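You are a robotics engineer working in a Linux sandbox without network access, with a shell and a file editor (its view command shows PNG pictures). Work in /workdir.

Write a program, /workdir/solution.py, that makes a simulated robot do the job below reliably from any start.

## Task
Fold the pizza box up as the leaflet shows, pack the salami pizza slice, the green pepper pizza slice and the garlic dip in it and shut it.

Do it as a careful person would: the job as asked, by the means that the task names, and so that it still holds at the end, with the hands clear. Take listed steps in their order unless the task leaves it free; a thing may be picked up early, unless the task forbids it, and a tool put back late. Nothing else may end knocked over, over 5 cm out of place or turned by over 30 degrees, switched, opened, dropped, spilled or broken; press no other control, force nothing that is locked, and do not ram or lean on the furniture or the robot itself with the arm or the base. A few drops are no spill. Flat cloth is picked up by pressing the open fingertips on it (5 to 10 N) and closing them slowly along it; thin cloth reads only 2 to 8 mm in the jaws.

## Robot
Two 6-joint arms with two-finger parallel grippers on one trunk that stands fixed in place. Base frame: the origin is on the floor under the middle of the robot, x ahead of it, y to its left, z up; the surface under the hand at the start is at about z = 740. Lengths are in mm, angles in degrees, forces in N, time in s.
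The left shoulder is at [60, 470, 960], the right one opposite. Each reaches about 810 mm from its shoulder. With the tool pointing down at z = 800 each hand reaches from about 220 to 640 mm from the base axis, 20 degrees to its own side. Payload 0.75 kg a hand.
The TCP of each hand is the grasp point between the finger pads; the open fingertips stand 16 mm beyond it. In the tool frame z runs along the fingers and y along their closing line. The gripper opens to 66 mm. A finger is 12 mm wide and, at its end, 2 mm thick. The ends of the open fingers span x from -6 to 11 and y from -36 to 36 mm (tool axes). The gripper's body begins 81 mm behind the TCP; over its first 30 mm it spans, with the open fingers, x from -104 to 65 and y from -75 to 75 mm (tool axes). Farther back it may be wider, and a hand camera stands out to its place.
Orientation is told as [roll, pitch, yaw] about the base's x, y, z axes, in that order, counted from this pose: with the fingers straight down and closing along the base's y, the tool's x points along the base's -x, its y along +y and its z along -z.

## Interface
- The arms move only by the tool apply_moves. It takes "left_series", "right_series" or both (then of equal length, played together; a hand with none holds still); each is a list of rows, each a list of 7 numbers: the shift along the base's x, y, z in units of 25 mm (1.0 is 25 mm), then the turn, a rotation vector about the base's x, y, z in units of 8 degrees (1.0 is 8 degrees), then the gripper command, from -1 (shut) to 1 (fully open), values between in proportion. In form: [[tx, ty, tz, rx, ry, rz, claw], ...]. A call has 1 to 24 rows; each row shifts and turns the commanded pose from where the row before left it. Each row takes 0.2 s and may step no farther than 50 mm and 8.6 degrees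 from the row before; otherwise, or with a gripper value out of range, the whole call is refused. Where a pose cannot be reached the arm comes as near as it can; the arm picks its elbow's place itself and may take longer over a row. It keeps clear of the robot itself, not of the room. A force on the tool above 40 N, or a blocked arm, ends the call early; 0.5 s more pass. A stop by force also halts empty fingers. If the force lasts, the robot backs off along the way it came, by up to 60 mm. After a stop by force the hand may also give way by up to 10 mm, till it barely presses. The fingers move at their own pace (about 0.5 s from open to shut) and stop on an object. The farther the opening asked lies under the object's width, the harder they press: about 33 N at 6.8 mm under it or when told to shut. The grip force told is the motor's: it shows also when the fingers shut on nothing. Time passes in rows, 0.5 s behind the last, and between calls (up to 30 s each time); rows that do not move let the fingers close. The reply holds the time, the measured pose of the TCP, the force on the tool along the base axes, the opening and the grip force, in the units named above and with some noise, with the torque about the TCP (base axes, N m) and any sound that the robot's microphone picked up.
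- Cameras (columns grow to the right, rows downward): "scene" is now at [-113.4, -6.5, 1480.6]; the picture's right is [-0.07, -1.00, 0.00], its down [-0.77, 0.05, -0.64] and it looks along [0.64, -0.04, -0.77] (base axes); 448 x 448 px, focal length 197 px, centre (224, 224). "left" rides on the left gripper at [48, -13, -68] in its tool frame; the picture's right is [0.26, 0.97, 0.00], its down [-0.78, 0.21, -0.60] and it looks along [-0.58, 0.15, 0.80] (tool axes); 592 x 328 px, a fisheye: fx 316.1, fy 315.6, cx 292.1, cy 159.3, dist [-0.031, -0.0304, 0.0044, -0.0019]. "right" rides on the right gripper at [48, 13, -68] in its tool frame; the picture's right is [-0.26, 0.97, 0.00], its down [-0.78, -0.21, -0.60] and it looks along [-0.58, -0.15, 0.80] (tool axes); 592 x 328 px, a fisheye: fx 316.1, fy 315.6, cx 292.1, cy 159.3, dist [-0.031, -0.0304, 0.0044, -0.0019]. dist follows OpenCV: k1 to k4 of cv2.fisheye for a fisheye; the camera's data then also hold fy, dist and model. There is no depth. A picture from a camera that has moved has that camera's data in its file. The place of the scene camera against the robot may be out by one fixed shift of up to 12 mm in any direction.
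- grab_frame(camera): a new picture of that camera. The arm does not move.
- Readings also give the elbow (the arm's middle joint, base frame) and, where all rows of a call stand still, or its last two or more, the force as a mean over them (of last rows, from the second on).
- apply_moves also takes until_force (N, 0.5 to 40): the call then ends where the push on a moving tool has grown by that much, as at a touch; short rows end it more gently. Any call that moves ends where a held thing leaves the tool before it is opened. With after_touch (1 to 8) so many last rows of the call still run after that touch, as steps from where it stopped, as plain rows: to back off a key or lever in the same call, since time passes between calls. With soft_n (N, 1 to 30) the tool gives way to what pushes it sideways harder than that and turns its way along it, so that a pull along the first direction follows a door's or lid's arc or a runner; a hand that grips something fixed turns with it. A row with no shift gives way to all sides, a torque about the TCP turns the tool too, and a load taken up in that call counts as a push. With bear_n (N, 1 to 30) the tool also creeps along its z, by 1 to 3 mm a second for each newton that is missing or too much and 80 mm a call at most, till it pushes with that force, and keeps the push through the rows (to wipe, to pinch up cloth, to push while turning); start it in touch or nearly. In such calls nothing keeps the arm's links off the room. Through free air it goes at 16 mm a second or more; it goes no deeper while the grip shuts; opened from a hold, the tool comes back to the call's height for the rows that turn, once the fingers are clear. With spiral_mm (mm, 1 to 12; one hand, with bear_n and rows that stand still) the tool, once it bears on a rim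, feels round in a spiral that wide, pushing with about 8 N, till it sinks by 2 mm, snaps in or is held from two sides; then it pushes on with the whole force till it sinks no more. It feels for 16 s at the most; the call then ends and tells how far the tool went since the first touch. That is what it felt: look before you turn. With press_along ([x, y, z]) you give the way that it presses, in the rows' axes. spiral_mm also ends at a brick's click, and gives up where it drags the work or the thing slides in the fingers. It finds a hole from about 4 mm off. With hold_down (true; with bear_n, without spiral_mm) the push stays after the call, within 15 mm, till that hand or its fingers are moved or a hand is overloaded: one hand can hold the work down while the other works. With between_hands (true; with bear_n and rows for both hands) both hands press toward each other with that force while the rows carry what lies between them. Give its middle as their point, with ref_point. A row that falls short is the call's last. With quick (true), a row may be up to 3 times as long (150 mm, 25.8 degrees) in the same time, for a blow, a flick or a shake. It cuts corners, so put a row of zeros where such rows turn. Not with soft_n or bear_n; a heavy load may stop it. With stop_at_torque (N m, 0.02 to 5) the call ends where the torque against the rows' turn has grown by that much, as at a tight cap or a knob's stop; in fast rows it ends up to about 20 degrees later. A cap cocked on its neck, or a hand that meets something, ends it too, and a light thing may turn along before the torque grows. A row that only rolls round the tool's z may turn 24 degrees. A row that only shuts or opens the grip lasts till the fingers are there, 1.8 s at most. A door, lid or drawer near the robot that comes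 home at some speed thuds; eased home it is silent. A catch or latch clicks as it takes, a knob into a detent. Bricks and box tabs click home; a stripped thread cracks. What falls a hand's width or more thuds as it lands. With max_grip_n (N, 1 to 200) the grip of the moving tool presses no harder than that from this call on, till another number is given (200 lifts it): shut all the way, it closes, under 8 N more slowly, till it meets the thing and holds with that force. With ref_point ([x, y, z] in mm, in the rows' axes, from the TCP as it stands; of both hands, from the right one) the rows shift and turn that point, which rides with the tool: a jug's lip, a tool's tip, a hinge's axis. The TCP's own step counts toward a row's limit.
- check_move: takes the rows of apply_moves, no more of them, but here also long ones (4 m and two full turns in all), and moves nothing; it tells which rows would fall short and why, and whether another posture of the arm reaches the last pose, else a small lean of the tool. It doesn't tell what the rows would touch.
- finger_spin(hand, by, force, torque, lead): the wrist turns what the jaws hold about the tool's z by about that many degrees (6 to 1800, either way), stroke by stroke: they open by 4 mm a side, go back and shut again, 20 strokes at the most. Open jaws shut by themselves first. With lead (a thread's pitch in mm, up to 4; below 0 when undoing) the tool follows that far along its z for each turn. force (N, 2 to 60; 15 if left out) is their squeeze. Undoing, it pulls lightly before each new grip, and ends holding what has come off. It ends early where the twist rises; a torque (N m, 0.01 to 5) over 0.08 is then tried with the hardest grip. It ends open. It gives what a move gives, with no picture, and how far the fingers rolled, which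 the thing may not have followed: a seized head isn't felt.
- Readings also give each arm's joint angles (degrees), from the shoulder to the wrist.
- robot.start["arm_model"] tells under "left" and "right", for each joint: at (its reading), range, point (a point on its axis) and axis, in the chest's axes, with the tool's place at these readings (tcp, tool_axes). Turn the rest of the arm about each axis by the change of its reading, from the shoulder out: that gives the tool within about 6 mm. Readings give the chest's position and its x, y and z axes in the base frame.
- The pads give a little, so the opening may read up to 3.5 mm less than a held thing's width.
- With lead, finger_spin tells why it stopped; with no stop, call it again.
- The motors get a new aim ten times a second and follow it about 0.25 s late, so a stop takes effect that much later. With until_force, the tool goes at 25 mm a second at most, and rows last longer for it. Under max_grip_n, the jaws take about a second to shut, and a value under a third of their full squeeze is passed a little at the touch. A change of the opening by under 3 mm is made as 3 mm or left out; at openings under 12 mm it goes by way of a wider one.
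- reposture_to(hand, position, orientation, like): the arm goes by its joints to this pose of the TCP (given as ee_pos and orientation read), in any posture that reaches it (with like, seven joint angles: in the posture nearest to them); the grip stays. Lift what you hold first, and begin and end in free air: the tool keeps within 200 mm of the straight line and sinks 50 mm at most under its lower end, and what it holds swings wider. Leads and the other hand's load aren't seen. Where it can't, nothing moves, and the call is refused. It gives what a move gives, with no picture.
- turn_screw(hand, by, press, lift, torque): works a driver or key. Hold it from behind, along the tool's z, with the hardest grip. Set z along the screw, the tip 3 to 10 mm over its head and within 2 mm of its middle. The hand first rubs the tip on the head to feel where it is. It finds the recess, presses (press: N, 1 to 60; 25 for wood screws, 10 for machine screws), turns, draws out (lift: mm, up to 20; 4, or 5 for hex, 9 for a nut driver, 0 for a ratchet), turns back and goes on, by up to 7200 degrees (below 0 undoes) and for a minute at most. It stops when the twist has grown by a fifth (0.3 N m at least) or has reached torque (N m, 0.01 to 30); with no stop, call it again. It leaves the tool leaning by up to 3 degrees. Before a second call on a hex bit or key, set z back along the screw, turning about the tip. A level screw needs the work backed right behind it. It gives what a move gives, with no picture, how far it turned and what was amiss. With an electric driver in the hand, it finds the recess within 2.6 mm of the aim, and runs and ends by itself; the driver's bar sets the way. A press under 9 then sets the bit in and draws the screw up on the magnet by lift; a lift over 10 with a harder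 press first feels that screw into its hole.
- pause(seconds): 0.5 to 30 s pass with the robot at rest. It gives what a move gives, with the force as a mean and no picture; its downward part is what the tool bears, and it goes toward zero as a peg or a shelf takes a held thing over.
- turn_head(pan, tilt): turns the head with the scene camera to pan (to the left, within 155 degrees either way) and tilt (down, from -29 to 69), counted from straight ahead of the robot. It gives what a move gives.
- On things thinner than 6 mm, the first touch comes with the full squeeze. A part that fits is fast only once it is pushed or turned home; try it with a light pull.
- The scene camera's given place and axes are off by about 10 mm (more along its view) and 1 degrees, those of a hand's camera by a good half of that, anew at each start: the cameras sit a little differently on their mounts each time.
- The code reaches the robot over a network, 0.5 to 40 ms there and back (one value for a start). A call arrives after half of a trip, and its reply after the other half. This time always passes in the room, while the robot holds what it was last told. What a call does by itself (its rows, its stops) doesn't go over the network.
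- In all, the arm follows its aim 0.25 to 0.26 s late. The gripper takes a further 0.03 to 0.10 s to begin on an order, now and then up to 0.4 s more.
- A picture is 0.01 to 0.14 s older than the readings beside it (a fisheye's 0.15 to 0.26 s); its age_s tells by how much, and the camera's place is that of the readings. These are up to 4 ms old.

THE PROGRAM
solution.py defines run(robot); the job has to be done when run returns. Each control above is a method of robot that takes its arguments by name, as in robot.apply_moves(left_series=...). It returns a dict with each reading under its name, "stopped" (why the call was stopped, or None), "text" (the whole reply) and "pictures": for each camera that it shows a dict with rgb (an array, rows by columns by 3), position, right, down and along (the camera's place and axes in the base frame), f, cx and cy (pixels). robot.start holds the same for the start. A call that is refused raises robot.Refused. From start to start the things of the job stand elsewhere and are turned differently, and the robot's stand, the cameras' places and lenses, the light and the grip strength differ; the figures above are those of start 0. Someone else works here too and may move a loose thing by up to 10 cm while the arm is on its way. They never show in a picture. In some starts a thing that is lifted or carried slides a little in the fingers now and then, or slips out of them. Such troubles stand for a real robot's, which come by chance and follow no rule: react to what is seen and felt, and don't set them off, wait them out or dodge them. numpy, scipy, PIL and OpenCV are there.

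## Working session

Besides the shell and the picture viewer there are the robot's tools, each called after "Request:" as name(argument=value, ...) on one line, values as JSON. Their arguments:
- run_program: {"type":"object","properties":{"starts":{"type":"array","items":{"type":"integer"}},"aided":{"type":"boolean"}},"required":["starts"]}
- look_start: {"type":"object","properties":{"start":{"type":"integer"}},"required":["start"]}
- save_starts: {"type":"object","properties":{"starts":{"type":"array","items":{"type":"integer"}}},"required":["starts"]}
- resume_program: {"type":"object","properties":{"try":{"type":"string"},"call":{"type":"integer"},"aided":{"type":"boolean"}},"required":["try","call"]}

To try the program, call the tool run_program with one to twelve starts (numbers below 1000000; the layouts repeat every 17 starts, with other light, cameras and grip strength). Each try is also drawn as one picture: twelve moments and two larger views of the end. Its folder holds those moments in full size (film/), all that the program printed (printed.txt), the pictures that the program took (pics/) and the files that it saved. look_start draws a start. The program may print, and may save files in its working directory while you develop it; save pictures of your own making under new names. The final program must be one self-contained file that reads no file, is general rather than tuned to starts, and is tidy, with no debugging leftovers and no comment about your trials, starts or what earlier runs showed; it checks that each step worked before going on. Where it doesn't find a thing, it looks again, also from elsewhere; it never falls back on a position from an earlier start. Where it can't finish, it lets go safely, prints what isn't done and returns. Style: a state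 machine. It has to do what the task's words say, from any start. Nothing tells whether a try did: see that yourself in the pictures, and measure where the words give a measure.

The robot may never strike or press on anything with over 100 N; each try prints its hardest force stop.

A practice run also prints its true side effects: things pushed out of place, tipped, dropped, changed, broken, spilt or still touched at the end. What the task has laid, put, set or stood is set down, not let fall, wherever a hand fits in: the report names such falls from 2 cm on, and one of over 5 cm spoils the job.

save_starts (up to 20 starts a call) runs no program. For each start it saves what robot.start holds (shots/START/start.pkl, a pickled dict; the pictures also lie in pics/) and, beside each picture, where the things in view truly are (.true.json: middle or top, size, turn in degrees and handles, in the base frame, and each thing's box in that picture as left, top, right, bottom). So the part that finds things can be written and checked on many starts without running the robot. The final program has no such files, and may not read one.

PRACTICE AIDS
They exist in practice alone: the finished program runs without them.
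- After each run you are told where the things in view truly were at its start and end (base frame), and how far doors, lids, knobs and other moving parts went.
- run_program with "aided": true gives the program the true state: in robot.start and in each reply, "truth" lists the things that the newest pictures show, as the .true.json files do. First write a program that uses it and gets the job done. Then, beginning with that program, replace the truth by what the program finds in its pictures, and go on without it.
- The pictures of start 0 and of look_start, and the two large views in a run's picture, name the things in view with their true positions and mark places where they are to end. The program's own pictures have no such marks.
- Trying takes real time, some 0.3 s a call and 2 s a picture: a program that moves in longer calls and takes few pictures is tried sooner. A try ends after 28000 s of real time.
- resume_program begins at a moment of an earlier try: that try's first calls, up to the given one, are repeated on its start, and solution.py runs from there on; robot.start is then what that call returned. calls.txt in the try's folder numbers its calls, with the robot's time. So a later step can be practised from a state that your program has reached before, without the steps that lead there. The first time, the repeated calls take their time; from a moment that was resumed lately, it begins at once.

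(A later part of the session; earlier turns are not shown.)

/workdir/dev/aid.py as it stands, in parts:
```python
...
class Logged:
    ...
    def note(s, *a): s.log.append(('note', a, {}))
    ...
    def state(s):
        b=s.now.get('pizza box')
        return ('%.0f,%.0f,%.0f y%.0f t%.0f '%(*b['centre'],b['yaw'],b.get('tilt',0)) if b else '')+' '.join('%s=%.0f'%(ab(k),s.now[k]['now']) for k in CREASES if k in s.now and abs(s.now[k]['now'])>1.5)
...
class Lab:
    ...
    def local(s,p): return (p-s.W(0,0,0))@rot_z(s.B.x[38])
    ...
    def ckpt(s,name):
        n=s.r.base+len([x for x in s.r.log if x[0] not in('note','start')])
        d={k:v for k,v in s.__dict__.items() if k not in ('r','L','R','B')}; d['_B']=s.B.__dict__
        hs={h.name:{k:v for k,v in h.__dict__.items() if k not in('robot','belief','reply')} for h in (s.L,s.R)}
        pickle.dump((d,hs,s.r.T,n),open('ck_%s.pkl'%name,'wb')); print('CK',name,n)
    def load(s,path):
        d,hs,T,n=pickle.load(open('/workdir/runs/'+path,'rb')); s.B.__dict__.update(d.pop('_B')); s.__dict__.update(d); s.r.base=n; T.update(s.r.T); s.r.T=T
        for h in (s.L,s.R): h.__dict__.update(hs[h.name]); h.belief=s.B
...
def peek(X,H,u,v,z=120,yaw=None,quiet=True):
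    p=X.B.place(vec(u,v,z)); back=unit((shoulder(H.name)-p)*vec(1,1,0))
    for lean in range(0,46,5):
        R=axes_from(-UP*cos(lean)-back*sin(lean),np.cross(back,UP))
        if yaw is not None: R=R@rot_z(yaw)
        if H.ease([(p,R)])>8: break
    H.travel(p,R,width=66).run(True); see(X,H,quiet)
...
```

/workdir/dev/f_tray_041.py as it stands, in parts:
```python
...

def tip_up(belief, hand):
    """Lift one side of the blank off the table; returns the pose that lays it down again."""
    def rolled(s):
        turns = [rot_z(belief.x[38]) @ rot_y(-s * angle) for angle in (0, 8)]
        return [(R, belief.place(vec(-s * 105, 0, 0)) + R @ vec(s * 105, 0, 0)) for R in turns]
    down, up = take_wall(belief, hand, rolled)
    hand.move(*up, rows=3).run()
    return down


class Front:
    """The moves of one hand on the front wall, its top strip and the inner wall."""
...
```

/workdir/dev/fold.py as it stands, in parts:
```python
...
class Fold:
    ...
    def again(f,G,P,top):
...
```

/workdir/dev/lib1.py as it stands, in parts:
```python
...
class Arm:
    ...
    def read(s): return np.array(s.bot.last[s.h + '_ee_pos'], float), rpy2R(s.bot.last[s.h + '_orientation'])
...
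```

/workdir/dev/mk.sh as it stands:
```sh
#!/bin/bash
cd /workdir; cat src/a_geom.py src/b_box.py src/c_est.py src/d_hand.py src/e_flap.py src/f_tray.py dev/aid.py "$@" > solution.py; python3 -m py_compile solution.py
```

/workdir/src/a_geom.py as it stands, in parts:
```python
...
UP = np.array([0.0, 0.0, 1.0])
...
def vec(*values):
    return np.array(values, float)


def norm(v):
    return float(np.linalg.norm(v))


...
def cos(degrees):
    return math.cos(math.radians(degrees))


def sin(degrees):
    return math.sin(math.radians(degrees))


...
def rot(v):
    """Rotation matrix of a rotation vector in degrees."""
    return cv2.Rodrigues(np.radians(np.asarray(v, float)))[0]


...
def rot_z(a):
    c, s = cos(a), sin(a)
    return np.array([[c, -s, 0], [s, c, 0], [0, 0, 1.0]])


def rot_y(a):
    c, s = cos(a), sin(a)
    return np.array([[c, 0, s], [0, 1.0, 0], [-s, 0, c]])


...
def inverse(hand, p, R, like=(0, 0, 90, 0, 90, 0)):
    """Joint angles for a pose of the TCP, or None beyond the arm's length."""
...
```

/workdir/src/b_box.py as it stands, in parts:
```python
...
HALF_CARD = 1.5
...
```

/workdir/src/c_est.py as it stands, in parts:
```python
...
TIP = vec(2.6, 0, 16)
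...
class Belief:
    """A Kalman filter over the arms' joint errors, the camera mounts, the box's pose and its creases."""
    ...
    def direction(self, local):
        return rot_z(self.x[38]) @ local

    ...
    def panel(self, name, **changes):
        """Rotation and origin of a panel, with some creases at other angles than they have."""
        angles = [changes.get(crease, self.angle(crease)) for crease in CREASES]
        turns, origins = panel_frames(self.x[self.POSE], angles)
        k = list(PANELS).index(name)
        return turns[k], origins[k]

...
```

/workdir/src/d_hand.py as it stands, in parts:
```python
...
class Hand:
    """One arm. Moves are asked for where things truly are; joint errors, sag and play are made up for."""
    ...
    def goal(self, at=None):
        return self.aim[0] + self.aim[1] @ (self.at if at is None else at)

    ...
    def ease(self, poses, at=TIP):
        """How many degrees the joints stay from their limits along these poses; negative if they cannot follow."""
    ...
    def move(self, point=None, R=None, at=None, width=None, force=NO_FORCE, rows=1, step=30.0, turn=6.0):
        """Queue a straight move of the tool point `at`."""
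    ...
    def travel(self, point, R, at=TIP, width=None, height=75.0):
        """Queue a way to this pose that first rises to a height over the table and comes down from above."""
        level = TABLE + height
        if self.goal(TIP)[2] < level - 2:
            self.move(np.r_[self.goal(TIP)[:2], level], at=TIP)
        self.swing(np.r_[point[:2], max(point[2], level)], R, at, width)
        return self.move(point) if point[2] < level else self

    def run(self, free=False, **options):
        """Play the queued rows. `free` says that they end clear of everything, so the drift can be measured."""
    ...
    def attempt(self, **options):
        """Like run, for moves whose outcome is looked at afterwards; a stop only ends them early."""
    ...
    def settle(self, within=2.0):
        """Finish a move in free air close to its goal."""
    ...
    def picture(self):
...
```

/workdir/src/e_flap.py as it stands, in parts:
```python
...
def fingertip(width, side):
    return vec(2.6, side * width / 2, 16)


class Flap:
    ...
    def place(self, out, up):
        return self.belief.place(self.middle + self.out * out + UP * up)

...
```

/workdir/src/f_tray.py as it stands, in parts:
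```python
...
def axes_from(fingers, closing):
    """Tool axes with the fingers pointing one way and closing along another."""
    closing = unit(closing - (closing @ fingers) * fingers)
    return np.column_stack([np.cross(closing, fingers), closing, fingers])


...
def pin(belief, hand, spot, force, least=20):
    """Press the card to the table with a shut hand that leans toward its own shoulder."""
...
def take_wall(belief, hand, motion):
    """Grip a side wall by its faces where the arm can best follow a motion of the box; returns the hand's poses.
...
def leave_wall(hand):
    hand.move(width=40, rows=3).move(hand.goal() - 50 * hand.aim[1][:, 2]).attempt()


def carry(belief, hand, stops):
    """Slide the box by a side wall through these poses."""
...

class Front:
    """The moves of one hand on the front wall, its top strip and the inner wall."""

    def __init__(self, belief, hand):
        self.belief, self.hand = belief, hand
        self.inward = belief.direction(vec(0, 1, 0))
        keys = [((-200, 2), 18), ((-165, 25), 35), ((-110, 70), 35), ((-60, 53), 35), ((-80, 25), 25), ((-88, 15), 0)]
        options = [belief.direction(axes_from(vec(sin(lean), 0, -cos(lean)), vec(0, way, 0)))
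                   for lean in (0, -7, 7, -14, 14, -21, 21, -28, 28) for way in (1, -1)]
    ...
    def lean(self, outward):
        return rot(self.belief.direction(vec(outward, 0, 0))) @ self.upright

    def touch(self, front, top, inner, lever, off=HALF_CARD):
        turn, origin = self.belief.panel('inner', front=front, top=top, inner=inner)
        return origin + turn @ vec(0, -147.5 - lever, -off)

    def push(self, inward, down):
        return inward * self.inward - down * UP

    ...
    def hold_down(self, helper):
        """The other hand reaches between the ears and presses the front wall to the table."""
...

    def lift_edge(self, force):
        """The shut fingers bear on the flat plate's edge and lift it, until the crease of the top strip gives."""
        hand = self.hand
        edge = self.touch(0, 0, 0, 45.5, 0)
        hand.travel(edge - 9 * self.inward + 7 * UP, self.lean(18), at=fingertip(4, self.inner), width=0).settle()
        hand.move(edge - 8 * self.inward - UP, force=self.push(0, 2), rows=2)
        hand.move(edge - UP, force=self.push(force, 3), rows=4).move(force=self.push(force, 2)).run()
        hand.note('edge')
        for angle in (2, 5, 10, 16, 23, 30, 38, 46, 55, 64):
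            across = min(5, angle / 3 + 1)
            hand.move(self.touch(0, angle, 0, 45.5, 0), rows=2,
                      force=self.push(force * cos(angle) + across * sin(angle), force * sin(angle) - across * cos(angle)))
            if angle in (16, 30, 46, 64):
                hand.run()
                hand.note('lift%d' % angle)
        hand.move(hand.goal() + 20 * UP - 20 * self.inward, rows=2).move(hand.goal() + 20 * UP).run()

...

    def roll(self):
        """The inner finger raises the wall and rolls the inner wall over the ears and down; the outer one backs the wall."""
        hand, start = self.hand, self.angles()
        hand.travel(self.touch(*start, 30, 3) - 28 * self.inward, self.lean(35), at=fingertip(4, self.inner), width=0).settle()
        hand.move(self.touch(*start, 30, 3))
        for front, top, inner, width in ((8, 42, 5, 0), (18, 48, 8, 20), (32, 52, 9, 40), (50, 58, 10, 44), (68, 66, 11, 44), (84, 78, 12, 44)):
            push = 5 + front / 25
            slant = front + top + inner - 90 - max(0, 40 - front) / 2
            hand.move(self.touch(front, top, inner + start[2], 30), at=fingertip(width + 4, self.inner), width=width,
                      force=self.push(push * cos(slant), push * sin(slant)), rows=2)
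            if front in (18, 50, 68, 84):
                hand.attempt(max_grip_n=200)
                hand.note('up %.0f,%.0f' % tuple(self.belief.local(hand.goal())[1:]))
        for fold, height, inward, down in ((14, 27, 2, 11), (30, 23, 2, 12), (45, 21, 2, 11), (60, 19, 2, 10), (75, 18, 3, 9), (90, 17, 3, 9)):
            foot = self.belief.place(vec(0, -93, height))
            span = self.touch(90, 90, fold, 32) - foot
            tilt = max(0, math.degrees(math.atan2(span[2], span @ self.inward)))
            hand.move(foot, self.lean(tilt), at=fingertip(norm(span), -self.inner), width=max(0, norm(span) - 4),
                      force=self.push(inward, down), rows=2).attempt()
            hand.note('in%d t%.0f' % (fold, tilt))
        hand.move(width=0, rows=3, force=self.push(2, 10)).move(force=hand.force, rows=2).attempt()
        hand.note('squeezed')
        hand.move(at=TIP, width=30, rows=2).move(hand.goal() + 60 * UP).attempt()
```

```bash
cd /workdir; cp src/f_tray.py dev/f_tray_043.py; python3 - <<'E'
s=open('src/f_tray.py').read()
a=s.index('class Front:')
s=s[:a]+'''def tip_up(belief, hand):
    """Lift one side of the blank off the table; returns the pose that lays it down again."""
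    def rolled(s):
        turns = [rot_z(belief.x[38]) @ rot_y(-s * angle) for angle in (0, 10)]
        return [(R, belief.place(vec(-s * 105, 0, 0)) + R @ vec(s * 105, 0, 0)) for R in turns]
    down, up = take_wall(belief, hand, rolled)
    hand.move(*up, rows=3).run()
    return down


'''+s[a:]
a=s.index('    def lift_edge'); b=s.index('    def roll')
s=s[:a]+'''    def scoop(self, helper):
        """While the other hand tips the blank, the outer finger slips under the end of the inner wall."""
        hand = self.hand
        hand.travel(self.belief.place(vec(0, -208, 9)), self.lean(35), at=fingertip(30, -self.inner), width=30).settle(3)
        down = tip_up(self.belief, helper)
        hand.move(self.belief.place(vec(0, -204, 3))).settle().move(self.belief.place(vec(0, -184, 3)), rows=3)
        hand.move(self.belief.place(vec(0, -183, 7))).run()
        hand.note('under')
        helper.move(*down, rows=3)
        leave_wall(helper)

    def bend_top(self):
        """The outer finger stands the plate up on the crease of the top strip."""
        hand = self.hand
        for angle in (12, 18, 25, 33, 42, 52, 62, 72, 82, 92, 102):
            lever, inner = np.interp(angle, (10, 60), (36, 26)), min(10, angle / 3)
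            off = HALF_CARD + np.interp(angle, (10, 45), (7, 0))
            hand.move(self.touch(0, angle, inner, lever, off), force=self.push(7 * sin(angle + inner), -7 * cos(angle + inner)), rows=2)
            if angle in (18, 33, 52, 82, 102):
                hand.run()
                hand.note('bend%d' % angle)
        for angle in (80, 60, 40):
            hand.move(self.touch(0, angle, 0, 28, 4))
        hand.move(hand.goal() - 40 * hand.aim[1][:, 2] - 10 * self.inward).run()

'''+s[b:]
open('src/f_tray.py','w').write(s)
E
cat > dev/e36.py <<'E'
def main(X):
    X.load('043_start15/ck_k.pkl'); A=X.R; B=X.B; L=X.L
    A.move(A.goal()+20*UP).move(A.goal()+70*UP+60*B.direction(vec(0,1,0))).run(True)
    F=Front(B,L); F.scoop(A); A.picture(); L.note('down')
    F.hold_down(A); A.note('hold'); L.picture(); L.note('held'); X.ckpt('l')
    F.bend_top(); peek(X,L,0,-240,100); print(X.r.state()); X.ckpt('m')
    if B.angle('top')<25: return
    A.move(A.goal()+20*UP).move(A.goal()+60*UP+60*B.direction(vec(0,1,0))).run(True); pin(B,A,(0,45),24,10); peek(X,L,0,-220,110);  X.ckpt('n')
    Front(B,L).roll(); peek(X,L,0,-170,130); print(X.r.state()); X.ckpt('o')
E
dev/mk.sh dev/e36.py; ls runs | tail -3
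```

```text
041_start15
042_start15
043_start15  File "solution.py", line 1016
    return down
    ^^^^^^^^^^^
SyntaxError: 'return' outside function
```

Request:
resume_program(try="043_start15", call=298, aided=true)

```text
start 15: the program crashed; ended at 570 s after 0 calls; force stops 0; side effects: pz box front is still touched; picture: runs/044_start15/film.png
truly, at the start (base frame, mm): pizza box middle [409.0, -217.0, 741.0], turned -8.0 degrees; salami pizza slice middle [542.0, 241.0, 761.0], turned -90.0 degrees; pizza box inside top [409.0, -216.0, 743.0], turned -8.0 degrees; green pepper pizza slice middle [455.0, 239.0, 761.0], turned 90.0 degrees; garlic dip middle [360.0, 240.0, 764.0], turned -90.0 degrees; pizza serving board middle [450.0, 240.0, 746.0], turned -90.0 degrees; pizza box left back ear middle [316.0, -86.0, 741.0], turned to 0.0 degrees (shut 90.0, open 0.0); pizza box lid flap middle [458.0, 113.0, 741.0], turned to 0.0 degrees (shut 90.0, open 0.0); pizza box left lid wing middle [343.0, 26.0, 741.0], turned to 0.0 degrees (shut 90.0, open 0.0); pizza box left side middle [299.0, -201.0, 741.0], turned to 0.0 degrees (shut 90.0, open 0.0); pizza box back wall middle [426.0, -102.0, 741.0], turned to -0.0 degrees (shut 90.0, open 0.0); pizza box lid middle [442.0, 8.0, 741.0], turned to 0.0 degrees (shut 90.0, open 0.0); pizza box right lid wing middle [543.0, -4.0, 741.0], turned to 0.0 degrees (shut 90.0, open 0.0); pizza box left front ear middle [282.0, -317.0, 741.0], turned to -0.0 degrees (shut 90.0, open 0.0); pizza box right back ear middle [536.0, -119.0, 741.0], turned to 0.0 degrees (shut 90.0, open 0.0); pizza box front wall middle [392.0, -332.0, 741.0], turned to -0.0 degrees (shut 90.0, open 0.0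)
truly, at the end (base frame, mm): pizza box middle [409.0, -130.0, 742.0], turned -180.0 degrees; salami pizza slice middle [542.0, 241.0, 761.0], turned -90.0 degrees; pizza box inside top [409.0, -132.0, 743.0], turned -180.0 degrees; green pepper pizza slice middle [455.0, 239.0, 761.0], turned 90.0 degrees; garlic dip middle [360.0, 240.0, 764.0], turned -90.0 degrees; pizza box front wall middle [408.0, -14.0, 741.0], turned to 0.0 degrees (shut 90.0, open 0.0); pizza box wall top middle [408.0, 14.0, 741.0], turned to 0.1 degrees (shut 90.0, open 0.0); pizza box left front ear middle [467.0, -43.0, 768.0], turned to 93.2 degrees (shut 90.0, open 0.0); pizza box right front ear middle [348.0, -44.0, 769.0], turned to 93.4 degrees (shut 90.0, open 0.0); pizza box inner wall middle [407.0, 42.0, 742.0], turned to 0.0 degrees (shut 90.0, open 0.0); pizza box left side middle [496.0, -129.0, 766.0], turned to 86.6 degrees (shut 90.0, open 0.0); pizza box right side middle [319.0, -131.0, 766.0], turned to 83.5 degrees (shut 90.0, open 0.0); pizza serving board middle [450.0, 240.0, 746.0], turned -90.0 degrees; pizza box left back ear middle [470.0, -222.0, 768.0], turned to 80.4 degrees (shut 90.0, open 0.0); pizza box back wall middle [409.0, -246.0, 742.0], turned to -0.1 degrees (shut 90.0, open 0.0); pizza box lid middle [410.0, -357.0, 741.0], turned to 0.0 degrees (shut 90.0, open 0.0)
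truly, parts that move: pizza box left back ear turns from 90 (shut) to 0 (open) degrees: 0 at the start, 0 to 80.4 on the way, 80.4 at the end; pizza box lid flap turns from 90 (shut) to 0 (open) degrees: 0 at the start, 0 to 0 on the way, 0 at the end; pizza box left lid wing turns from 90 (shut) to 0 (open) degrees: 0 at the start, 0 to 0 on the way, 0 at the end; pizza box left side turns from 90 (shut) to 0 (open) degrees: 0 at the start, 0 to 86.6 on the way, 86.6 at the end; pizza box back wall turns from 90 (shut) to 0 (open) degrees: -0 at the start, -0.1 to -0 on the way, -0.1 at the end; pizza box lid turns from 90 (shut) to 0 (open) degrees: 0 at the start, 0 to 0 on the way, 0 at the end; pizza box right lid wing turns from 90 (shut) to 0 (open) degrees: 0 at the start, 0 to 0 on the way, 0 at the end; pizza box left front ear turns from 90 (shut) to 0 (open) degrees: -0 at the start, -0 to 93.3 on the way, 93.2 at the end
Traceback (most recent call last):
  File "solution.py", line 1016
    return down
    ^^^^^^^^^^^
SyntaxError: 'return' outside function
```

```bash
cd /workdir; sed -n 995,1022p solution.py; grep -n "^class\|^def" src/f_tray.py
```

```text
        leave_wall(helper)

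    def bend_top(self):
        """The outer finger stands the plate up on the crease of the top strip."""
        hand = self.hand
        for angle in (12, 18, 25, 33, 42, 52, 62, 72, 82, 92, 102):
            lever, inner = np.interp(angle, (10, 60), (36, 26)), min(10, angle / 3)
            off = HALF_CARD + np.interp(angle, (10, 45), (7, 0))
            hand.move(self.touch(0, angle, inner, lever, off), force=self.push(7 * sin(angle + inner), -7 * cos(angle + inner)), rows=2)
            if angle in (18, 33, 52, 82, 102):
                hand.run()
                hand.note('bend%d' % angle)
        for angle in (80, 60, 40):
            hand.move(self.touch(0, angle, 0, 28, 4))
        hand.move(hand.goal() - 40 * hand.aim[1][:, 2] - 10 * self.inward).run()

    def rolled(s):
        turns = [rot_z(belief.x[38]) @ rot_y(-s * angle) for angle in (0, 10)]
        return [(R, belief.place(vec(-s * 105, 0, 0)) + R @ vec(s * 105, 0, 0)) for R in turns]
    down, up = take_wall(belief, hand, rolled)
    hand.move(*up, rows=3).run()
    return down


class Front:
    """The moves of one hand on the front wall, its top strip and the inner wall."""

    def __init__(self, belief, hand):
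5:def axes_from(fingers, closing):
11:def either_way(hand, poses):
16:def pin(belief, hand, spot, force, least=20):
28:def ear_poses(belief, name, angles):
37:def fold_ear(belief, hand, name, angle, hold):
55:def take_wall(belief, hand, motion):
75:def leave_wall(hand):
79:def carry(belief, hand, stops):
92:def tip_up(belief, hand):
102:class Front:
170:class Front:
```

```bash
cd /workdir; python3 - <<'E'
s=open('src/f_tray.py').read()
a=s.index('    def rolled(s):', s.index('def bend_top')); b=s.index('    def roll(self)')
s=s[:a]+s[b:]
open('src/f_tray.py','w').write(s)
E
dev/mk.sh dev/e36.py && grep -n "^class\|^def\|    def" src/f_tray.py | tail -14
```

```text
75:def leave_wall(hand):
79:def carry(belief, hand, stops):
92:def tip_up(belief, hand):
94:    def rolled(s):
102:class Front:
105:    def __init__(self, belief, hand):
115:    def lean(self, outward):
118:    def touch(self, front, top, inner, lever, off=HALF_CARD):
122:    def push(self, inward, down):
125:    def angles(self):
128:    def hold_down(self, helper):
137:    def scoop(self, helper):
148:    def bend_top(self):
162:    def roll(self):
```

Request:
resume_program(try="043_start15", call=298, aided=true)

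```text
start 15: the program ran to its end; ended at 625 s after 36 calls; force stops 0; side effects: pz box is still touched; picture: runs/045_start15/film.png
truly, at the start (base frame, mm): pizza box middle [409.0, -217.0, 741.0], turned -8.0 degrees; salami pizza slice middle [542.0, 241.0, 761.0], turned -90.0 degrees; pizza box inside top [409.0, -216.0, 743.0], turned -8.0 degrees; green pepper pizza slice middle [455.0, 239.0, 761.0], turned 90.0 degrees; garlic dip middle [360.0, 240.0, 764.0], turned -90.0 degrees; pizza serving board middle [450.0, 240.0, 746.0], turned -90.0 degrees; pizza box left back ear middle [316.0, -86.0, 741.0], turned to 0.0 degrees (shut 90.0, open 0.0); pizza box lid flap middle [458.0, 113.0, 741.0], turned to 0.0 degrees (shut 90.0, open 0.0); pizza box left lid wing middle [343.0, 26.0, 741.0], turned to 0.0 degrees (shut 90.0, open 0.0); pizza box left side middle [299.0, -201.0, 741.0], turned to 0.0 degrees (shut 90.0, open 0.0); pizza box back wall middle [426.0, -102.0, 741.0], turned to -0.0 degrees (shut 90.0, open 0.0); pizza box lid middle [442.0, 8.0, 741.0], turned to 0.0 degrees (shut 90.0, open 0.0); pizza box right lid wing middle [543.0, -4.0, 741.0], turned to 0.0 degrees (shut 90.0, open 0.0); pizza box left front ear middle [282.0, -317.0, 741.0], turned to -0.0 degrees (shut 90.0, open 0.0); pizza box right back ear middle [536.0, -119.0, 741.0], turned to 0.0 degrees (shut 90.0, open 0.0); pizza box front wall middle [392.0, -332.0, 741.0], turned to -0.0 degrees (shut 90.0, open 0.0)
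truly, at the end (base frame, mm): pizza box middle [405.0, -143.0, 741.0], turned -179.0 degrees; salami pizza slice middle [542.0, 241.0, 761.0], turned -90.0 degrees; pizza box inside top [405.0, -144.0, 743.0], turned -179.0 degrees; green pepper pizza slice middle [455.0, 239.0, 761.0], turned 90.0 degrees; garlic dip middle [360.0, 240.0, 764.0], turned -90.0 degrees; pizza box back wall middle [406.0, -259.0, 741.0], turned to 0.0 degrees (shut 90.0, open 0.0); pizza box left back ear middle [466.0, -235.0, 768.0], turned to 80.3 degrees (shut 90.0, open 0.0); pizza box right back ear middle [344.0, -237.0, 769.0], turned to 79.9 degrees (shut 90.0, open 0.0); pizza box left side middle [492.0, -142.0, 766.0], turned to 86.6 degrees (shut 90.0, open 0.0); pizza box right side middle [316.0, -144.0, 766.0], turned to 84.3 degrees (shut 90.0, open 0.0); pizza box inner wall middle [403.0, 18.0, 765.0], turned to 1.4 degrees (shut 90.0, open 0.0); pizza box left front ear middle [462.0, -55.0, 768.0], turned to 93.2 degrees (shut 90.0, open 0.0); pizza box right front ear middle [344.0, -57.0, 769.0], turned to 93.3 degrees (shut 90.0, open 0.0); pizza box wall top middle [403.0, 0.0, 744.0], turned to 48.5 degrees (shut 90.0, open 0.0); pizza box front wall middle [403.0, -26.0, 742.0], turned to 0.0 degrees (shut 90.0, open 0.0); pizza box lid middle [407.0, -370.0, 741.0], turned to -0.0 degrees (shut 90.0, open 0.0)
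truly, parts that move: pizza box left back ear turns from 90 (shut) to 0 (open) degrees: 0 at the start, 0 to 80.4 on the way, 80.3 at the end; pizza box lid flap turns from 90 (shut) to 0 (open) degrees: 0 at the start, 0 to 0 on the way, 0 at the end; pizza box left lid wing turns from 90 (shut) to 0 (open) degrees: 0 at the start, 0 to 0 on the way, 0 at the end; pizza box left side turns from 90 (shut) to 0 (open) degrees: 0 at the start, 0 to 86.6 on the way, 86.6 at the end; pizza box back wall turns from 90 (shut) to 0 (open) degrees: -0 at the start, -0.4 to 0.9 on the way, 0 at the end; pizza box lid turns from 90 (shut) to 0 (open) degrees: 0 at the start, 0 to 0 on the way, -0 at the end; pizza box right lid wing turns from 90 (shut) to 0 (open) degrees: 0 at the start, 0 to 0.2 on the way, 0.2 at the end; pizza box left front ear turns from 90 (shut) to 0 (open) degrees: -0 at the start, -0 to 93.2 on the way, 93.2 at the end
under p3,-185,5 F0,-3,-3 w30/1 409,-134,760 y-180 t10 si+=84 fe+=93 si-=87 fe-=93 be-=80
down p3,-185,5 F0,-3,-3 w30/1 408,-138,744 y-180 t1 fr=3 to=2 in=2 si+=84 fe+=93 be+=80 si-=87 fe-=93 be-=80
hold p-1,-113,6 F-5,-2,20 w0/4 407,-139,742 y-180 t0 to=8 in=7 si+=84 fe+=93 be+=80 si-=87 fe-=93 be-=80
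held p8,-180,5 F0,-1,-4 w30/0 407,-139,742 y-180 t0 to=8 in=7 si+=84 fe+=93 be+=80 si-=87 fe-=93 be-=80
CK l 318
bend18 p8,-177,10 F1,-4,-3 w31/2 407,-139,742 y-180 t0 to=11 in=10 si+=84 fe+=93 be+=80 si-=87 fe-=93 be-=80
bend33 p7,-166,25 F-1,-3,-5 w30/2 407,-139,742 y-180 t0 to=30 in=14 si+=84 fe+=93 be+=80 si-=87 fe-=93 be-=80
bend52 p7,-151,35 F3,-10,4 w30/2 407,-139,742 y-180 t0 to=54 in=14 si+=84 fe+=93 be+=80 si-=87 fe-=93 be-=80
bend82 p8,-134,38 F1,-9,4 w30/1 407,-139,742 y-180 t0 to=85 in=11 si+=84 fe+=93 be+=80 si-=87 fe-=93 be-=80
bend102 p12,-128,34 F8,-21,11 w30/0 407,-139,742 y-180 t0 to=98 in=10 si+=84 fe+=93 be+=80 si-=87 fe-=93 be-=80
407,-139,742 y-180 t0 to=49 si+=84 fe+=93 be+=80 si-=87 fe-=93 be-=80
CK m 327
CK n 334
TROUBLE the left hand cannot reach [395.  61. 824.] 405,-143,741 y-179 t0 to=48 si+=84 fe+=93 be+=80 si-=87 fe-=93 be-=80
```

```bash
cd /workdir; cat > dev/off.py <<'E'
import sys,pickle
src=''.join(open('/workdir/'+f).read() for f in ['src/a_geom.py','src/b_box.py','src/c_est.py','src/d_hand.py','src/e_flap.py','src/f_tray.py','dev/aid.py'])
exec(src)
def offline(path):
    d,hs,T,n=pickle.load(open('/workdir/runs/'+path,'rb')); B=Belief(); B.__dict__.update(d.pop('_B'))
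    out=[]
    for name in ('left','right'):
        h=Hand.__new__(Hand); h.__dict__.update(hs[name]); h.belief=B; out.append(h)
    return B,*out
E
cat > /tmp/t.py <<'E'
exec(open('/workdir/dev/off.py').read())
B,L,R=offline('045_start15/ck_n.pkl')
print(L.told); F=Front(B,L); print(F.upright.round(2),F.inner)
for lean in (0,15,25,35,45):
  for p in ([395,61,824],[395,0,760],[395,-50,790]):
    print(lean,p,inverse('left',vec(*p),F.lean(lean)),inverse('left',vec(*p),F.lean(lean),L.told))
E
python3 /tmp/t.py
```

```text
[49.9 39.1 66.5 -2.6 73.1  1.5]
[[ 0.9  0.   0.5]
 [ 0.  -1.   0. ]
 [ 0.5  0.  -0.9]] 1.0
0 [395, 61, 824] [ 59.6  36.4  87.2 -33.9  47.2 -98. ] [ 59.6  36.4  87.2 -33.9  47.2 -98. ]
0 [395, 0, 760] [ 62.9  52.6  69.2 -33.3  50.2 -96.2] [ 62.9  52.6  69.2 -33.3  50.2 -96.2]
0 [395, -50, 790] [  65.2   59.8   48.2  -28.8   63.1 -102.5] [  65.2   59.8   48.2  -28.8   63.1 -102.5]
15 [395, 61, 824] [ 56.6  31.1  98.6 -36.4  27.6 -89.4] [ 56.6  31.1  98.6 -36.4  27.6 -89.4]
15 [395, 0, 760] [ 60.6  46.5  83.4 -38.5  29.2 -84.1] [ 60.6  46.5  83.4 -38.5  29.2 -84.1]
15 [395, -50, 790] [ 63.2  50.6  68.  -30.3  39.8 -92.1] [ 63.2  50.6  68.  -30.3  39.8 -92.1]
25 [395, 61, 824] [ 54.5  29.  105.2 -45.4  14.3 -76.9] [ 54.5  29.  105.2 -45.4  14.3 -76.9]
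25 [395, 0, 760] [ 58.9  44.3  90.9 -52.5  16.  -66.4] [ 58.9  44.3  90.9 -52.5  16.  -66.4]
25 [395, -50, 790] [ 61.8  47.1  77.5 -35.4  25.3 -82.6] [ 61.8  47.1  77.5 -35.4  25.3 -82.6]
35 [395, 61, 824] [  52.3   28.3  110.8   57.5   -5.  -176.8] [  52.3   28.3  110.8   57.5   -5.  -176.8]
35 [395, 0, 760] [ 57.1  43.6  96.9  64.4  -8.4 180. ] [ 57.1  43.6  96.9  64.4  -8.4 180. ]
35 [395, -50, 790] [ 60.3  45.2  85.1 -55.2  11.9 -58.9] [ 60.3  45.2  85.1 -55.2  11.9 -58.9]
45 [395, 61, 824] [  50.1   29.1  115.4   -5.5  -15.9 -111.1] [  50.1   29.1  115.4   -5.5  -15.9 -111.1]
45 [395, 0, 760] [  55.4   44.3  101.4    9.   -17.3 -121.6] [  55.4   44.3  101.4    9.   -17.3 -121.6]
45 [395, -50, 790] [  58.9   44.9   90.9   37.7   -8.8 -148.2] [  58.9   44.9   90.9   37.7   -8.8 -148.2]
```

```bash
cd /workdir; cat > /tmp/t.py <<'E'
exec(open('/workdir/dev/off.py').read())
B,L,R=offline('045_start15/ck_n.pkl')
keys = [((-205, 2), 33), ((-205, 75), 33), ((-130, 40), 33), ((-110, 70), 28), ((-60, 53), 28), ((-80, 25), 20), ((-88, 15), 0),((-88, 80), 0)]
for yaw in (135,150,165,180,195):
  print('yaw',yaw,'   x=330..480')
  for y in (-20,-60,-100,-140,-180):
    row=[]
    for x in (330,360,390,420,450,480):
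        B.x[36:39]=x,y,yaw
        best=(-99,0)
        for lean in (0,-8,8,-16,16,-24,24):
          for way in (1,-1):
            U=B.direction(axes_from(vec(sin(lean), 0, -cos(lean)), vec(0, way, 0)))
            e=L.ease([(B.place(vec(0,*s)),rot(B.direction(vec(o,0,0)))@U) for s,o in keys])
            if min(e,8)>min(best[0],8): best=(e,lean)
        inward=B.direction(vec(0,1,0)); p=B.place(vec(0,-110,3)); Rr=axes_from(-inward*sin(35)-UP*cos(35),np.cross(UP,inward)); Rr=Rr if Rr[2,0]>0 else Rr@rot_z(180)
        row.append('%4.0f/%3d r%3.0f'%(*best,R.ease([(p,Rr),(p+85*UP,Rr)])))
    print('%5d'%y,' |'.join(row))
E
python3 /tmp/t.py
```

```text
yaw 135    x=330..480
  -20   12/ -8 r  8 |  12/-16 r 10 |  11/-24 r  5 |   5/-24 r  0 |  -3/-24 r -4 | -50/  0 r -8
  -60    8/ -8 r  2 |   8/-16 r  4 |   8/-24 r  2 |   1/-24 r -3 | -50/  0 r -8 | -50/  0 r -9
 -100    9/-16 r -4 |   9/-24 r -2 |   3/-24 r -3 |  -6/-24 r -8 | -50/  0 r -7 | -50/  0 r -4
 -140   10/-24 r -8 |   4/-24 r -7 |  -4/-24 r-10 | -50/  0 r -4 | -50/  0 r  0 | -50/  0 r  3
 -180    0/-24 r-50 | -50/  0 r-11 | -50/  0 r -8 | -50/  0 r -4 | -50/  0 r -0 | -50/  0 r  4
yaw 150    x=330..480
  -20   21/  0 r -8 |  17/  0 r -3 |  12/  0 r  1 |  13/ -8 r  4 |  12/-16 r  1 |  11/-24 r -8
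  -60   14/  0 r -2 |   9/  0 r  3 |  12/ -8 r  7 |  13/-16 r 10 |   8/-16 r  9 |   9/-24 r  4
 -100   12/ -8 r -5 |  14/-16 r -1 |  10/-16 r  3 |  11/-24 r  7 |   6/-24 r 11 |  -1/-24 r 10
 -140    9/-16 r -6 |  11/-24 r -3 |   7/-24 r  0 |   1/-24 r  4 | -50/  0 r  8 | -50/  0 r 13
 -180    4/-24 r-25 |  -1/-24 r -2 | -50/  0 r  0 | -50/  0 r  3 | -50/  0 r  7 | -50/  0 r 11
yaw 165    x=330..480
  -20   24/  0 r  9 |  21/  0 r 13 |  17/  0 r 11 |  13/  0 r  6 |  14/ -8 r  1 |   8/ -8 r -9
  -60   18/  0 r  5 |  15/  0 r  8 |  10/  0 r 12 |  11/ -8 r 13 |  12/-16 r  9 |  12/-24 r  3
 -100   10/  0 r  3 |  12/ -8 r  6 |  13/-16 r 10 |   8/-16 r 14 |   9/-24 r 14 |   3/-24 r 10
 -140    8/-16 r  3 |   7/-16 r  6 |   3/-24 r  9 |   3/-24 r 12 |  -5/-24 r 16 | -50/  0 r 15
 -180   -2/-16 r  4 |  -0/-24 r  6 | -50/  0 r  9 | -50/  0 r 12 | -50/  0 r 16 | -50/  0 r 18
yaw 180    x=330..480
  -20   15/  0 r 16 |  18/  0 r 14 |  21/  0 r 10 |  17/  0 r  6 |  12/  0 r  0 |  12/ -8 r-12
  -60   14/  0 r 13 |  17/  0 r 17 |  14/  0 r 16 |   9/  0 r 12 |   9/ -8 r  8 |   7/-16 r  3
 -100   13/  0 r 12 |  10/  0 r 15 |   8/ -8 r 19 |   5/ -8 r 17 |   3/-16 r 14 | -50/  0 r  9
 -140    4/  0 r 12 |   4/ -8 r 15 |  -3/-16 r 18 | -18/-24 r 21 | -17/-24 r 18 | -50/  0 r 14
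 -180  -16/-16 r 13 | -20/-24 r 15 | -50/  0 r 18 | -50/  0 r 21 | -50/  0 r 22 | -50/  0 r 18
yaw 195    x=330..480
  -20   12/  8 r 16 |  14/  8 r 13 |  17/  8 r 10 |   9/  0 r  5 |  11/  0 r -1 |  10/  0 r-50
  -60   11/  8 r 21 |  13/  8 r 19 |  14/  8 r 15 |   9/  8 r 12 |   8/  0 r  7 |   1/ -8 r  2
 -100    9/  8 r 21 |  10/  8 r 23 |   5/  8 r 20 |   3/  0 r 17 |  -3/ -8 r 13 | -50/  0 r  9
 -140    4/  8 r 20 |  -1/  0 r 23 | -16/ -8 r 24 | -50/  0 r 21 | -50/  0 r 18 | -50/  0 r 13
 -180  -50/  0 r 21 | -50/  0 r 23 | -50/  0 r 27 | -50/  0 r 24 | -50/  0 r 21 | -50/  0 r 17
```

```bash
cd /workdir; python3 - <<'E'
s=open('src/f_tray.py').read()
a=s.index('class Front:')
s=s[:a]+'''class Front:
    """The moves of one hand on the front wall, its top strip and the inner wall."""

    LEAN = 33
    KEYS = [((-205, 2), LEAN), ((-205, 75), LEAN), ((-130, 40), LEAN), ((-110, 70), 28), ((-60, 53), 28), ((-80, 25), 20),
            ((-88, 15), 0), ((-88, 70), 0)]

    def __init__(self, belief, hand):
        self.belief, self.hand = belief, hand
        self.inward = belief.direction(vec(0, 1, 0))
        options = [belief.direction(axes_from(vec(sin(lean), 0, -cos(lean)), vec(0, way, 0)))
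                   for lean in (0, -8, 8, -16, 16) for way in (1, -1)]
        self.upright = max(options, key=lambda R: min(8, self.ease(R)))
        self.inner = np.sign(self.upright[:, 1] @ self.inward)

    def ease(self, upright):
        return self.hand.ease([(self.belief.place(vec(0, *spot)), rot(self.belief.direction(vec(outward, 0, 0))) @ upright)
                               for spot, outward in self.KEYS])

    def lean(self, outward):
        return rot(self.belief.direction(vec(outward, 0, 0))) @ self.upright

    def touch(self, front, top, inner, lever, off=HALF_CARD):
        turn, origin = self.belief.panel('inner', front=front, top=top, inner=inner)
        return origin + turn @ vec(0, -147.5 - lever, -off)

    def push(self, inward, down):
        return inward * self.inward - down * UP

    def angles(self):
        return vec(*[self.belief.angle(name) for name in ('front', 'top', 'inner')])

    def bear(self, front, top, inner, lever, force, rows=1):
        """Put the outer finger under the plate at these angles; while the plate is flatter than the pad, its end rests on it."""
        slope = front + top + inner
        gap = (45.5 - lever) * math.tan(math.radians(max(0, 90 - self.LEAN - slope)))
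        self.hand.move(self.touch(front, top, inner, lever, HALF_CARD + gap), rows=rows,
                       force=self.push(force * sin(slope), -force * cos(slope)))

    def hold_down(self, helper):
        """The other hand reaches between the ears and presses the front wall to the table."""
        point = self.belief.place(vec(0, -110, 3))
        fingers = -self.inward * sin(35) - UP * cos(35)
        R = axes_from(fingers, np.cross(UP, self.inward))
        R = R if R[2, 0] > 0 else R @ rot_z(180)
        helper.travel(point + 12 * UP - 4 * self.inward, R, width=0, height=90).settle(3)
        helper.move(point - UP, force=-3 * UP, rows=2).move(point, force=self.push(-4, 24), rows=2).run()

    def scoop(self, helper):
        """While the other hand tips the blank, the outer finger slips under the end of the inner wall."""
        hand = self.hand
        hand.travel(self.belief.place(vec(0, -208, 9)), self.lean(self.LEAN), at=fingertip(30, -self.inner), width=30).settle(3)
        down = tip_up(self.belief, helper)
        hand.move(self.belief.place(vec(0, -204, 3))).settle().move(self.belief.place(vec(0, -186, 3)), rows=3)
        hand.move(self.belief.place(vec(0, -185, 7))).run()
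        hand.note('under')
        helper.move(*down, rows=3)
        leave_wall(helper)

    def bend_top(self):
        """The outer finger bends the plate up on the crease of the top strip, which has to give before the next one."""
        for top in (12, 18, 25, 33, 42, 52, 62):
            self.bear(0, top, min(12, top / 2), np.interp(top, (10, 60), (37, 26)), 7, rows=2)
        self.hand.run()
        self.hand.note('bent')
        for top in (45, 30, 18):
            self.bear(0, top, 0, 35, 0)
        self.hand.run()

    def raise_wall(self):
        for front, top in ((2, 30), (8, 42), (16, 50), (27, 52), (38, 52), (50, 52), (62, 52), (74, 52), (84, 52)):
            self.bear(front, top, 8, 33, 4, rows=2 if front < 20 else 1)
            if front in (16, 50, 84):
                self.hand.run()
                self.hand.note('raise%d' % front)
        for front, top in ((68, 42), (52, 32), (36, 22)):
            self.bear(front, top, 0, 33, 0)
        self.hand.move(self.hand.goal() - 10 * self.inward).move(self.hand.goal() - 40 * self.hand.aim[1][:, 2]).run()

    def roll(self):
        """The inner finger rolls the inner wall over the ears and down; the outer one backs the front wall."""
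        hand, start = self.hand, self.angles()
        hand.travel(self.touch(*start, 32) - 22 * self.inward, self.lean(28), at=fingertip(48, self.inner), width=44, height=110).settle()
        for front, top, inner in ((45, 28, 2), (58, 36, 4), (70, 44, 6), (80, 52, 8), (86, 62, 10), (88, 74, 11), (89, 86, 12)):
            push, slope = 2 + top / 14, front + top + inner
            hand.move(self.touch(front, top, inner + start[2], 28), force=self.push(push * sin(slope), -push * cos(slope)), rows=2)
            if front in (70, 86, 89):
                hand.attempt(max_grip_n=200)
                hand.note('up %.0f,%.0f' % tuple(self.belief.local(hand.goal())[1:]))
        for fold, height, inward, down in ((20, 27, 2, 11), (32, 23, 2, 12), (45, 21, 2, 11), (60, 19, 2, 10), (75, 18, 3, 9), (90, 17, 3, 9)):
            foot = self.belief.place(vec(0, -93, height))
            span = self.touch(90, 90, fold, 32) - foot
            tilt = max(0, math.degrees(math.atan2(span[2], span @ self.inward)))
            hand.move(foot, self.lean(tilt), at=fingertip(norm(span), -self.inner), width=max(0, norm(span) - 4),
                      force=self.push(inward, down), rows=2).attempt()
            hand.note('in%d t%.0f' % (fold, tilt))
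        hand.move(width=0, rows=3, force=self.push(2, 10)).move(force=hand.force, rows=2).attempt()
        hand.note('squeezed')
        hand.move(at=TIP, width=30, rows=2).move(hand.goal() + 60 * UP).attempt()
'''
open('src/f_tray.py','w').write(s)
E
cat > dev/e37.py <<'E'
def main(X):
    X.load('043_start15/ck_k.pkl'); A=X.R; B=X.B; L=X.L
    A.move(A.goal()+20*UP).move(A.goal()+70*UP+60*B.direction(vec(0,1,0))).run(True)
    L.move(L.goal()+60*UP+vec(0,60,0)).run(True)
    carry(B,A,[vec(370,-90,-187)])
    peek(X,A,0,-60); peek(X,L,0,-240,110); X.ckpt('k')
    F=Front(B,L); print(F.ease(F.upright)); F.scoop(A); A.picture(); L.note('down')
    F.hold_down(A); A.note('hold'); X.ckpt('l')
    F.bend_top(); L.note('back')
    A.move(A.goal()+20*UP).move(A.goal()+60*UP+60*B.direction(vec(0,1,0))).run(True); pin(B,A,(0,45),24,15); A.note('pin')
    F.raise_wall(); peek(X,L,0,-200,130); print(X.r.state()); X.ckpt('n')
    Front(B,L).roll(); peek(X,L,0,-170,130); print(X.r.state()); X.ckpt('o')
E
dev/mk.sh dev/e37.py && echo ok
```

```text
ok
```

Request:
resume_program(try="043_start15", call=298, aided=true)

```text
start 15: the program ran to its end; ended at 662 s after 60 calls; force stops 0; side effects: none; picture: runs/046_start15/film.png
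truly, at the start (base frame, mm): pizza box middle [409.0, -217.0, 741.0], turned -8.0 degrees; salami pizza slice middle [542.0, 241.0, 761.0], turned -90.0 degrees; pizza box inside top [409.0, -216.0, 743.0], turned -8.0 degrees; green pepper pizza slice middle [455.0, 239.0, 761.0], turned 90.0 degrees; garlic dip middle [360.0, 240.0, 764.0], turned -90.0 degrees; pizza serving board middle [450.0, 240.0, 746.0], turned -90.0 degrees; pizza box left back ear middle [316.0, -86.0, 741.0], turned to 0.0 degrees (shut 90.0, open 0.0); pizza box lid flap middle [458.0, 113.0, 741.0], turned to 0.0 degrees (shut 90.0, open 0.0); pizza box left lid wing middle [343.0, 26.0, 741.0], turned to 0.0 degrees (shut 90.0, open 0.0); pizza box left side middle [299.0, -201.0, 741.0], turned to 0.0 degrees (shut 90.0, open 0.0); pizza box back wall middle [426.0, -102.0, 741.0], turned to -0.0 degrees (shut 90.0, open 0.0); pizza box lid middle [442.0, 8.0, 741.0], turned to 0.0 degrees (shut 90.0, open 0.0); pizza box right lid wing middle [543.0, -4.0, 741.0], turned to 0.0 degrees (shut 90.0, open 0.0); pizza box left front ear middle [282.0, -317.0, 741.0], turned to -0.0 degrees (shut 90.0, open 0.0); pizza box right back ear middle [536.0, -119.0, 741.0], turned to 0.0 degrees (shut 90.0, open 0.0); pizza box front wall middle [392.0, -332.0, 741.0], turned to -0.0 degrees (shut 90.0, open 0.0)
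truly, at the end (base frame, mm): pizza box middle [365.0, -91.0, 742.0], turned 172.0 degrees; salami pizza slice middle [542.0, 241.0, 761.0], turned -90.0 degrees; pizza box inside top [365.0, -93.0, 743.0], turned 172.0 degrees; green pepper pizza slice middle [455.0, 239.0, 761.0], turned 90.0 degrees; garlic dip middle [360.0, 240.0, 764.0], turned -90.0 degrees; pizza box back wall middle [349.0, -206.0, 742.0], turned to -0.1 degrees (shut 90.0, open 0.0); pizza box left back ear middle [412.0, -192.0, 767.0], turned to 80.2 degrees (shut 90.0, open 0.0); pizza box right back ear middle [291.0, -174.0, 768.0], turned to 79.8 degrees (shut 90.0, open 0.0); pizza box left side middle [452.0, -104.0, 766.0], turned to 87.8 degrees (shut 90.0, open 0.0); pizza box inner wall middle [380.0, 8.0, 799.0], turned to 39.3 degrees (shut 90.0, open 0.0); pizza box right side middle [278.0, -78.0, 766.0], turned to 85.0 degrees (shut 90.0, open 0.0); pizza box wall top middle [383.0, 29.0, 783.0], turned to 56.3 degrees (shut 90.0, open 0.0); pizza box front wall middle [381.0, 15.0, 761.0], turned to 51.2 degrees (shut 90.0, open 0.0); pizza box right front ear middle [319.0, 5.0, 768.0], turned to 89.1 degrees (shut 90.0, open 0.0); pizza box lid middle [333.0, -316.0, 741.0], turned to 0.1 degrees (shut 90.0, open 0.0); pizza box left lid wing middle [433.0, -334.0, 742.0], turned to 0.1 degrees (shut 90.0, open 0.0)
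truly, parts that move: pizza box left back ear turns from 90 (shut) to 0 (open) degrees: 0 at the start, 0 to 80.4 on the way, 80.2 at the end; pizza box lid flap turns from 90 (shut) to 0 (open) degrees: 0 at the start, 0 to 0 on the way, 0 at the end; pizza box left lid wing turns from 90 (shut) to 0 (open) degrees: 0 at the start, 0 to 0.1 on the way, 0.1 at the end; pizza box left side turns from 90 (shut) to 0 (open) degrees: 0 at the start, 0 to 90.6 on the way, 87.8 at the end; pizza box back wall turns from 90 (shut) to 0 (open) degrees: -0 at the start, -0.5 to 0.9 on the way, -0.1 at the end; pizza box lid turns from 90 (shut) to 0 (open) degrees: 0 at the start, 0 to 0.1 on the way, 0.1 at the end; pizza box right lid wing turns from 90 (shut) to 0 (open) degrees: 0 at the start, 0 to 0.2 on the way, 0.2 at the end; pizza box left front ear turns from 90 (shut) to 0 (open) degrees: -0 at the start, -0 to 93.9 on the way, 89.3 at the end
CK k 312
9.589621612466829
under p1,-187,6 F-1,-0,-4 w30/0 368,-93,761 y173 t10 si+=83 fe+=93 be+=80 si-=87 fe-=93 be-=80
down p1,-187,6 F-1,-0,-4 w30/0 368,-95,744 y173 t1 fr=3 to=2 si+=83 fe+=93 be+=80 si-=87 fe-=93 be-=80
hold p1,-111,6 F-4,-1,22 w0/6 367,-95,742 y173 t0 to=9 in=7 si+=83 fe+=93 be+=80 si-=87 fe-=93 be-=80
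CK l 328
bent p2,-146,38 F4,-8,3 w30/1 367,-95,742 y173 t0 to=69 in=13 si+=83 fe+=93 be+=80 si-=87 fe-=93 be-=80
back p3,-181,4 F-1,1,2 w30/0 367,-95,742 y173 t0 to=32 si+=83 fe+=93 be+=80 si-=87 fe-=93 be-=80
pin p-1,46,4 F-0,-3,22 w0/6 365,-98,741 y173 t0 to=32 si+=83 fe+=93 be+=80 si-=87 fe-=93 be-=80
raise16 p5,-149,51 F-1,-1,-5 w30/1 365,-99,741 y173 t0 fr=14 to=51 in=5 si+=83 fe+=93 be+=80 si-=87 fe-=93 be-=80
raise50 p5,-110,76 F5,-7,1 w30/0 365,-99,741 y173 t0 fr=43 to=58 in=7 si+=83 fe+=93 be+=80 si-=87 fe-=93 be-=80
raise84 p4,-65,75 F5,-7,3 w30/0 365,-99,741 y173 t0 fr=72 to=65 in=8 si+=83 fe+=93 be+=80 si-=87 fe-=93 be-=80
365,-99,741 y173 t0 fr=33 to=33 si+=83 fe+=93 be+=80 si-=87 fe-=93 be-=80
CK n 342
up -92,79 p3,-89,77 F3,-7,3 w44/0 365,-99,741 y173 t0 fr=73 to=51 in=4 si+=83 fe+=93 be+=80 si-=87 fe-=93 be-=80
up -63,65 p3,-61,62 F5,-7,6 w44/0 365,-99,741 y173 t0 fr=91 to=67 in=10 si+=85 fe+=99 be+=80 si-=87 fe-=94 be-=80
up -57,48 p1,-59,43 F4,-3,7 w44/1 365,-99,741 y173 t0 fr=91 to=97 in=14 si+=91 fe+=95 be+=80 si-=90 fe-=94 be-=80
in20 t20 p1,-98,21 F5,-9,10 w36/3 365,-99,741 y173 t0 fr=91 to=98 in=27 si+=92 fe+=94 be+=80 si-=91 fe-=93 be-=80
stopped: stopped in row 2 (left hand): the held thing left the tool; 
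in32 t18 p-0,-79,21 F-1,0,2 w34/2 365,-99,741 y173 t0 fr=91 to=98 in=40 si+=92 fe+=93 be+=80 si-=91 fe-=93 be-=80
stopped: stopped in row 2 (left hand): the held thing left the tool; 
in45 t14 p-0,-80,18 F-2,2,2 w31/2 366,-99,741 y173 t0 fr=90 to=98 in=48 si+=92 fe+=92 be+=80 si-=91 fe-=92 be-=80
in60 t10 p0,-96,16 F3,-6,6 w23/7 366,-99,741 y173 t0 fr=90 to=98 in=59 si+=92 fe+=92 be+=80 si-=91 fe-=92 be-=80
in75 t6 p-0,-93,17 F2,-7,8 w22/32 365,-99,741 y173 t0 fr=90 to=98 in=60 si+=91 fe+=91 be+=80 si-=91 fe-=90 be-=80
in90 t9 p2,-90,18 F-6,6,4 w19/29 363,-99,741 y172 t0 fr=89 to=89 in=74 si+=91 fe+=90 be+=80 si-=90 fe-=90 be-=80
squeezed p2,-91,18 F1,-1,13 w18/28 363,-99,741 y172 t0 fr=89 to=87 in=76 si+=91 fe+=90 be+=80 si-=90 fe-=90 be-=80
365,-91,742 y172 t0 fr=51 to=56 in=39 si+=85 fe+=89 be+=80 si-=88 fe-=89 be-=80
CK o 358
```

```bash
cd /workdir; python3 - <<'E'
s=open('src/f_tray.py').read()
s=s.replace("((-80, 25), 20),\n            ((-88, 15), 0), ((-88, 70), 0)]","((-75, 20), -8),\n            ((-88, 70), 0)]").replace("(0, -8, 8, -16, 16) for way","(0, -8, 8, -16, 16, -24, 24) for way")
a=s.index('    def roll(self)')
s=s[:a]+'''    def straddle(self, top, inner, lean, down, squeeze=3):
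        """The inner fingertip bears on the inner wall while the outer finger backs the front wall."""
        tip = self.touch(90, top, inner, 33)
        _, v, z = self.belief.local(tip)
        width = (v + 93) / cos(lean) if lean > 0 else (v + 93) * cos(lean) + (z - 50) * sin(lean)
        self.hand.move(tip, self.lean(lean), at=fingertip(width, self.inner), width=max(0, width - squeeze),
                       force=self.push(2, down), rows=2)

    def roll(self):
        """The inner finger rolls the inner wall over the ears and down; the outer one backs the front wall."""
        hand, start = self.hand, self.angles()
        hand.travel(self.touch(*start, 32) - 22 * self.inward, self.lean(28), at=fingertip(48, self.inner), width=44, height=110).settle()
        for front, top, inner, lean in ((45, 28, 2, 28), (58, 36, 4, 28), (70, 44, 6, 26), (80, 52, 8, 22), (85, 62, 10, 18), (87, 74, 11, 14), (88, 86, 12, 10)):
            push, slope = 2 + top / 14, front + top + inner
            hand.move(self.touch(front, top, inner + start[2], 30), self.lean(lean), force=self.push(push * sin(slope), -push * cos(slope)), rows=2)
        hand.attempt(max_grip_n=200)
        hand.note('up')
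        for inner, lean, down in ((20, 5, 11), (32, 0, 11), (43, -5, 9), (53, -8, 7)):
            self.straddle(97, inner, lean, down, 0)
        hand.attempt()
        hand.note('down')
        hand.robot.ck()
        for top, inner, lean, down in ((92, 68, -6, 2), (84, 82, -2, 0), (78, 94, 2, 0), (76, 104, 6, 0), (90, 90, 0, 5)):
            self.straddle(top, inner, lean, down, 9)
            hand.attempt()
            hand.note('in%d' % inner)
        hand.move(at=TIP, width=30, rows=2).move(hand.goal() + 60 * UP).attempt()
'''
open('src/f_tray.py','w').write(s)
E
cat > dev/e38.py <<'E'
def main(X):
    X.load('046_start15/ck_n.pkl'); A=X.R; B=X.B; L=X.L
    X.r.ck=lambda: X.ckpt('p')
    F=Front(B,L); print(F.ease(F.upright),F.upright[:,2]*100); F.roll(); peek(X,L,0,-170,130); print(X.r.state()); X.ckpt('o')
E
dev/mk.sh dev/e38.py && echo ok
```

```text
ok
```

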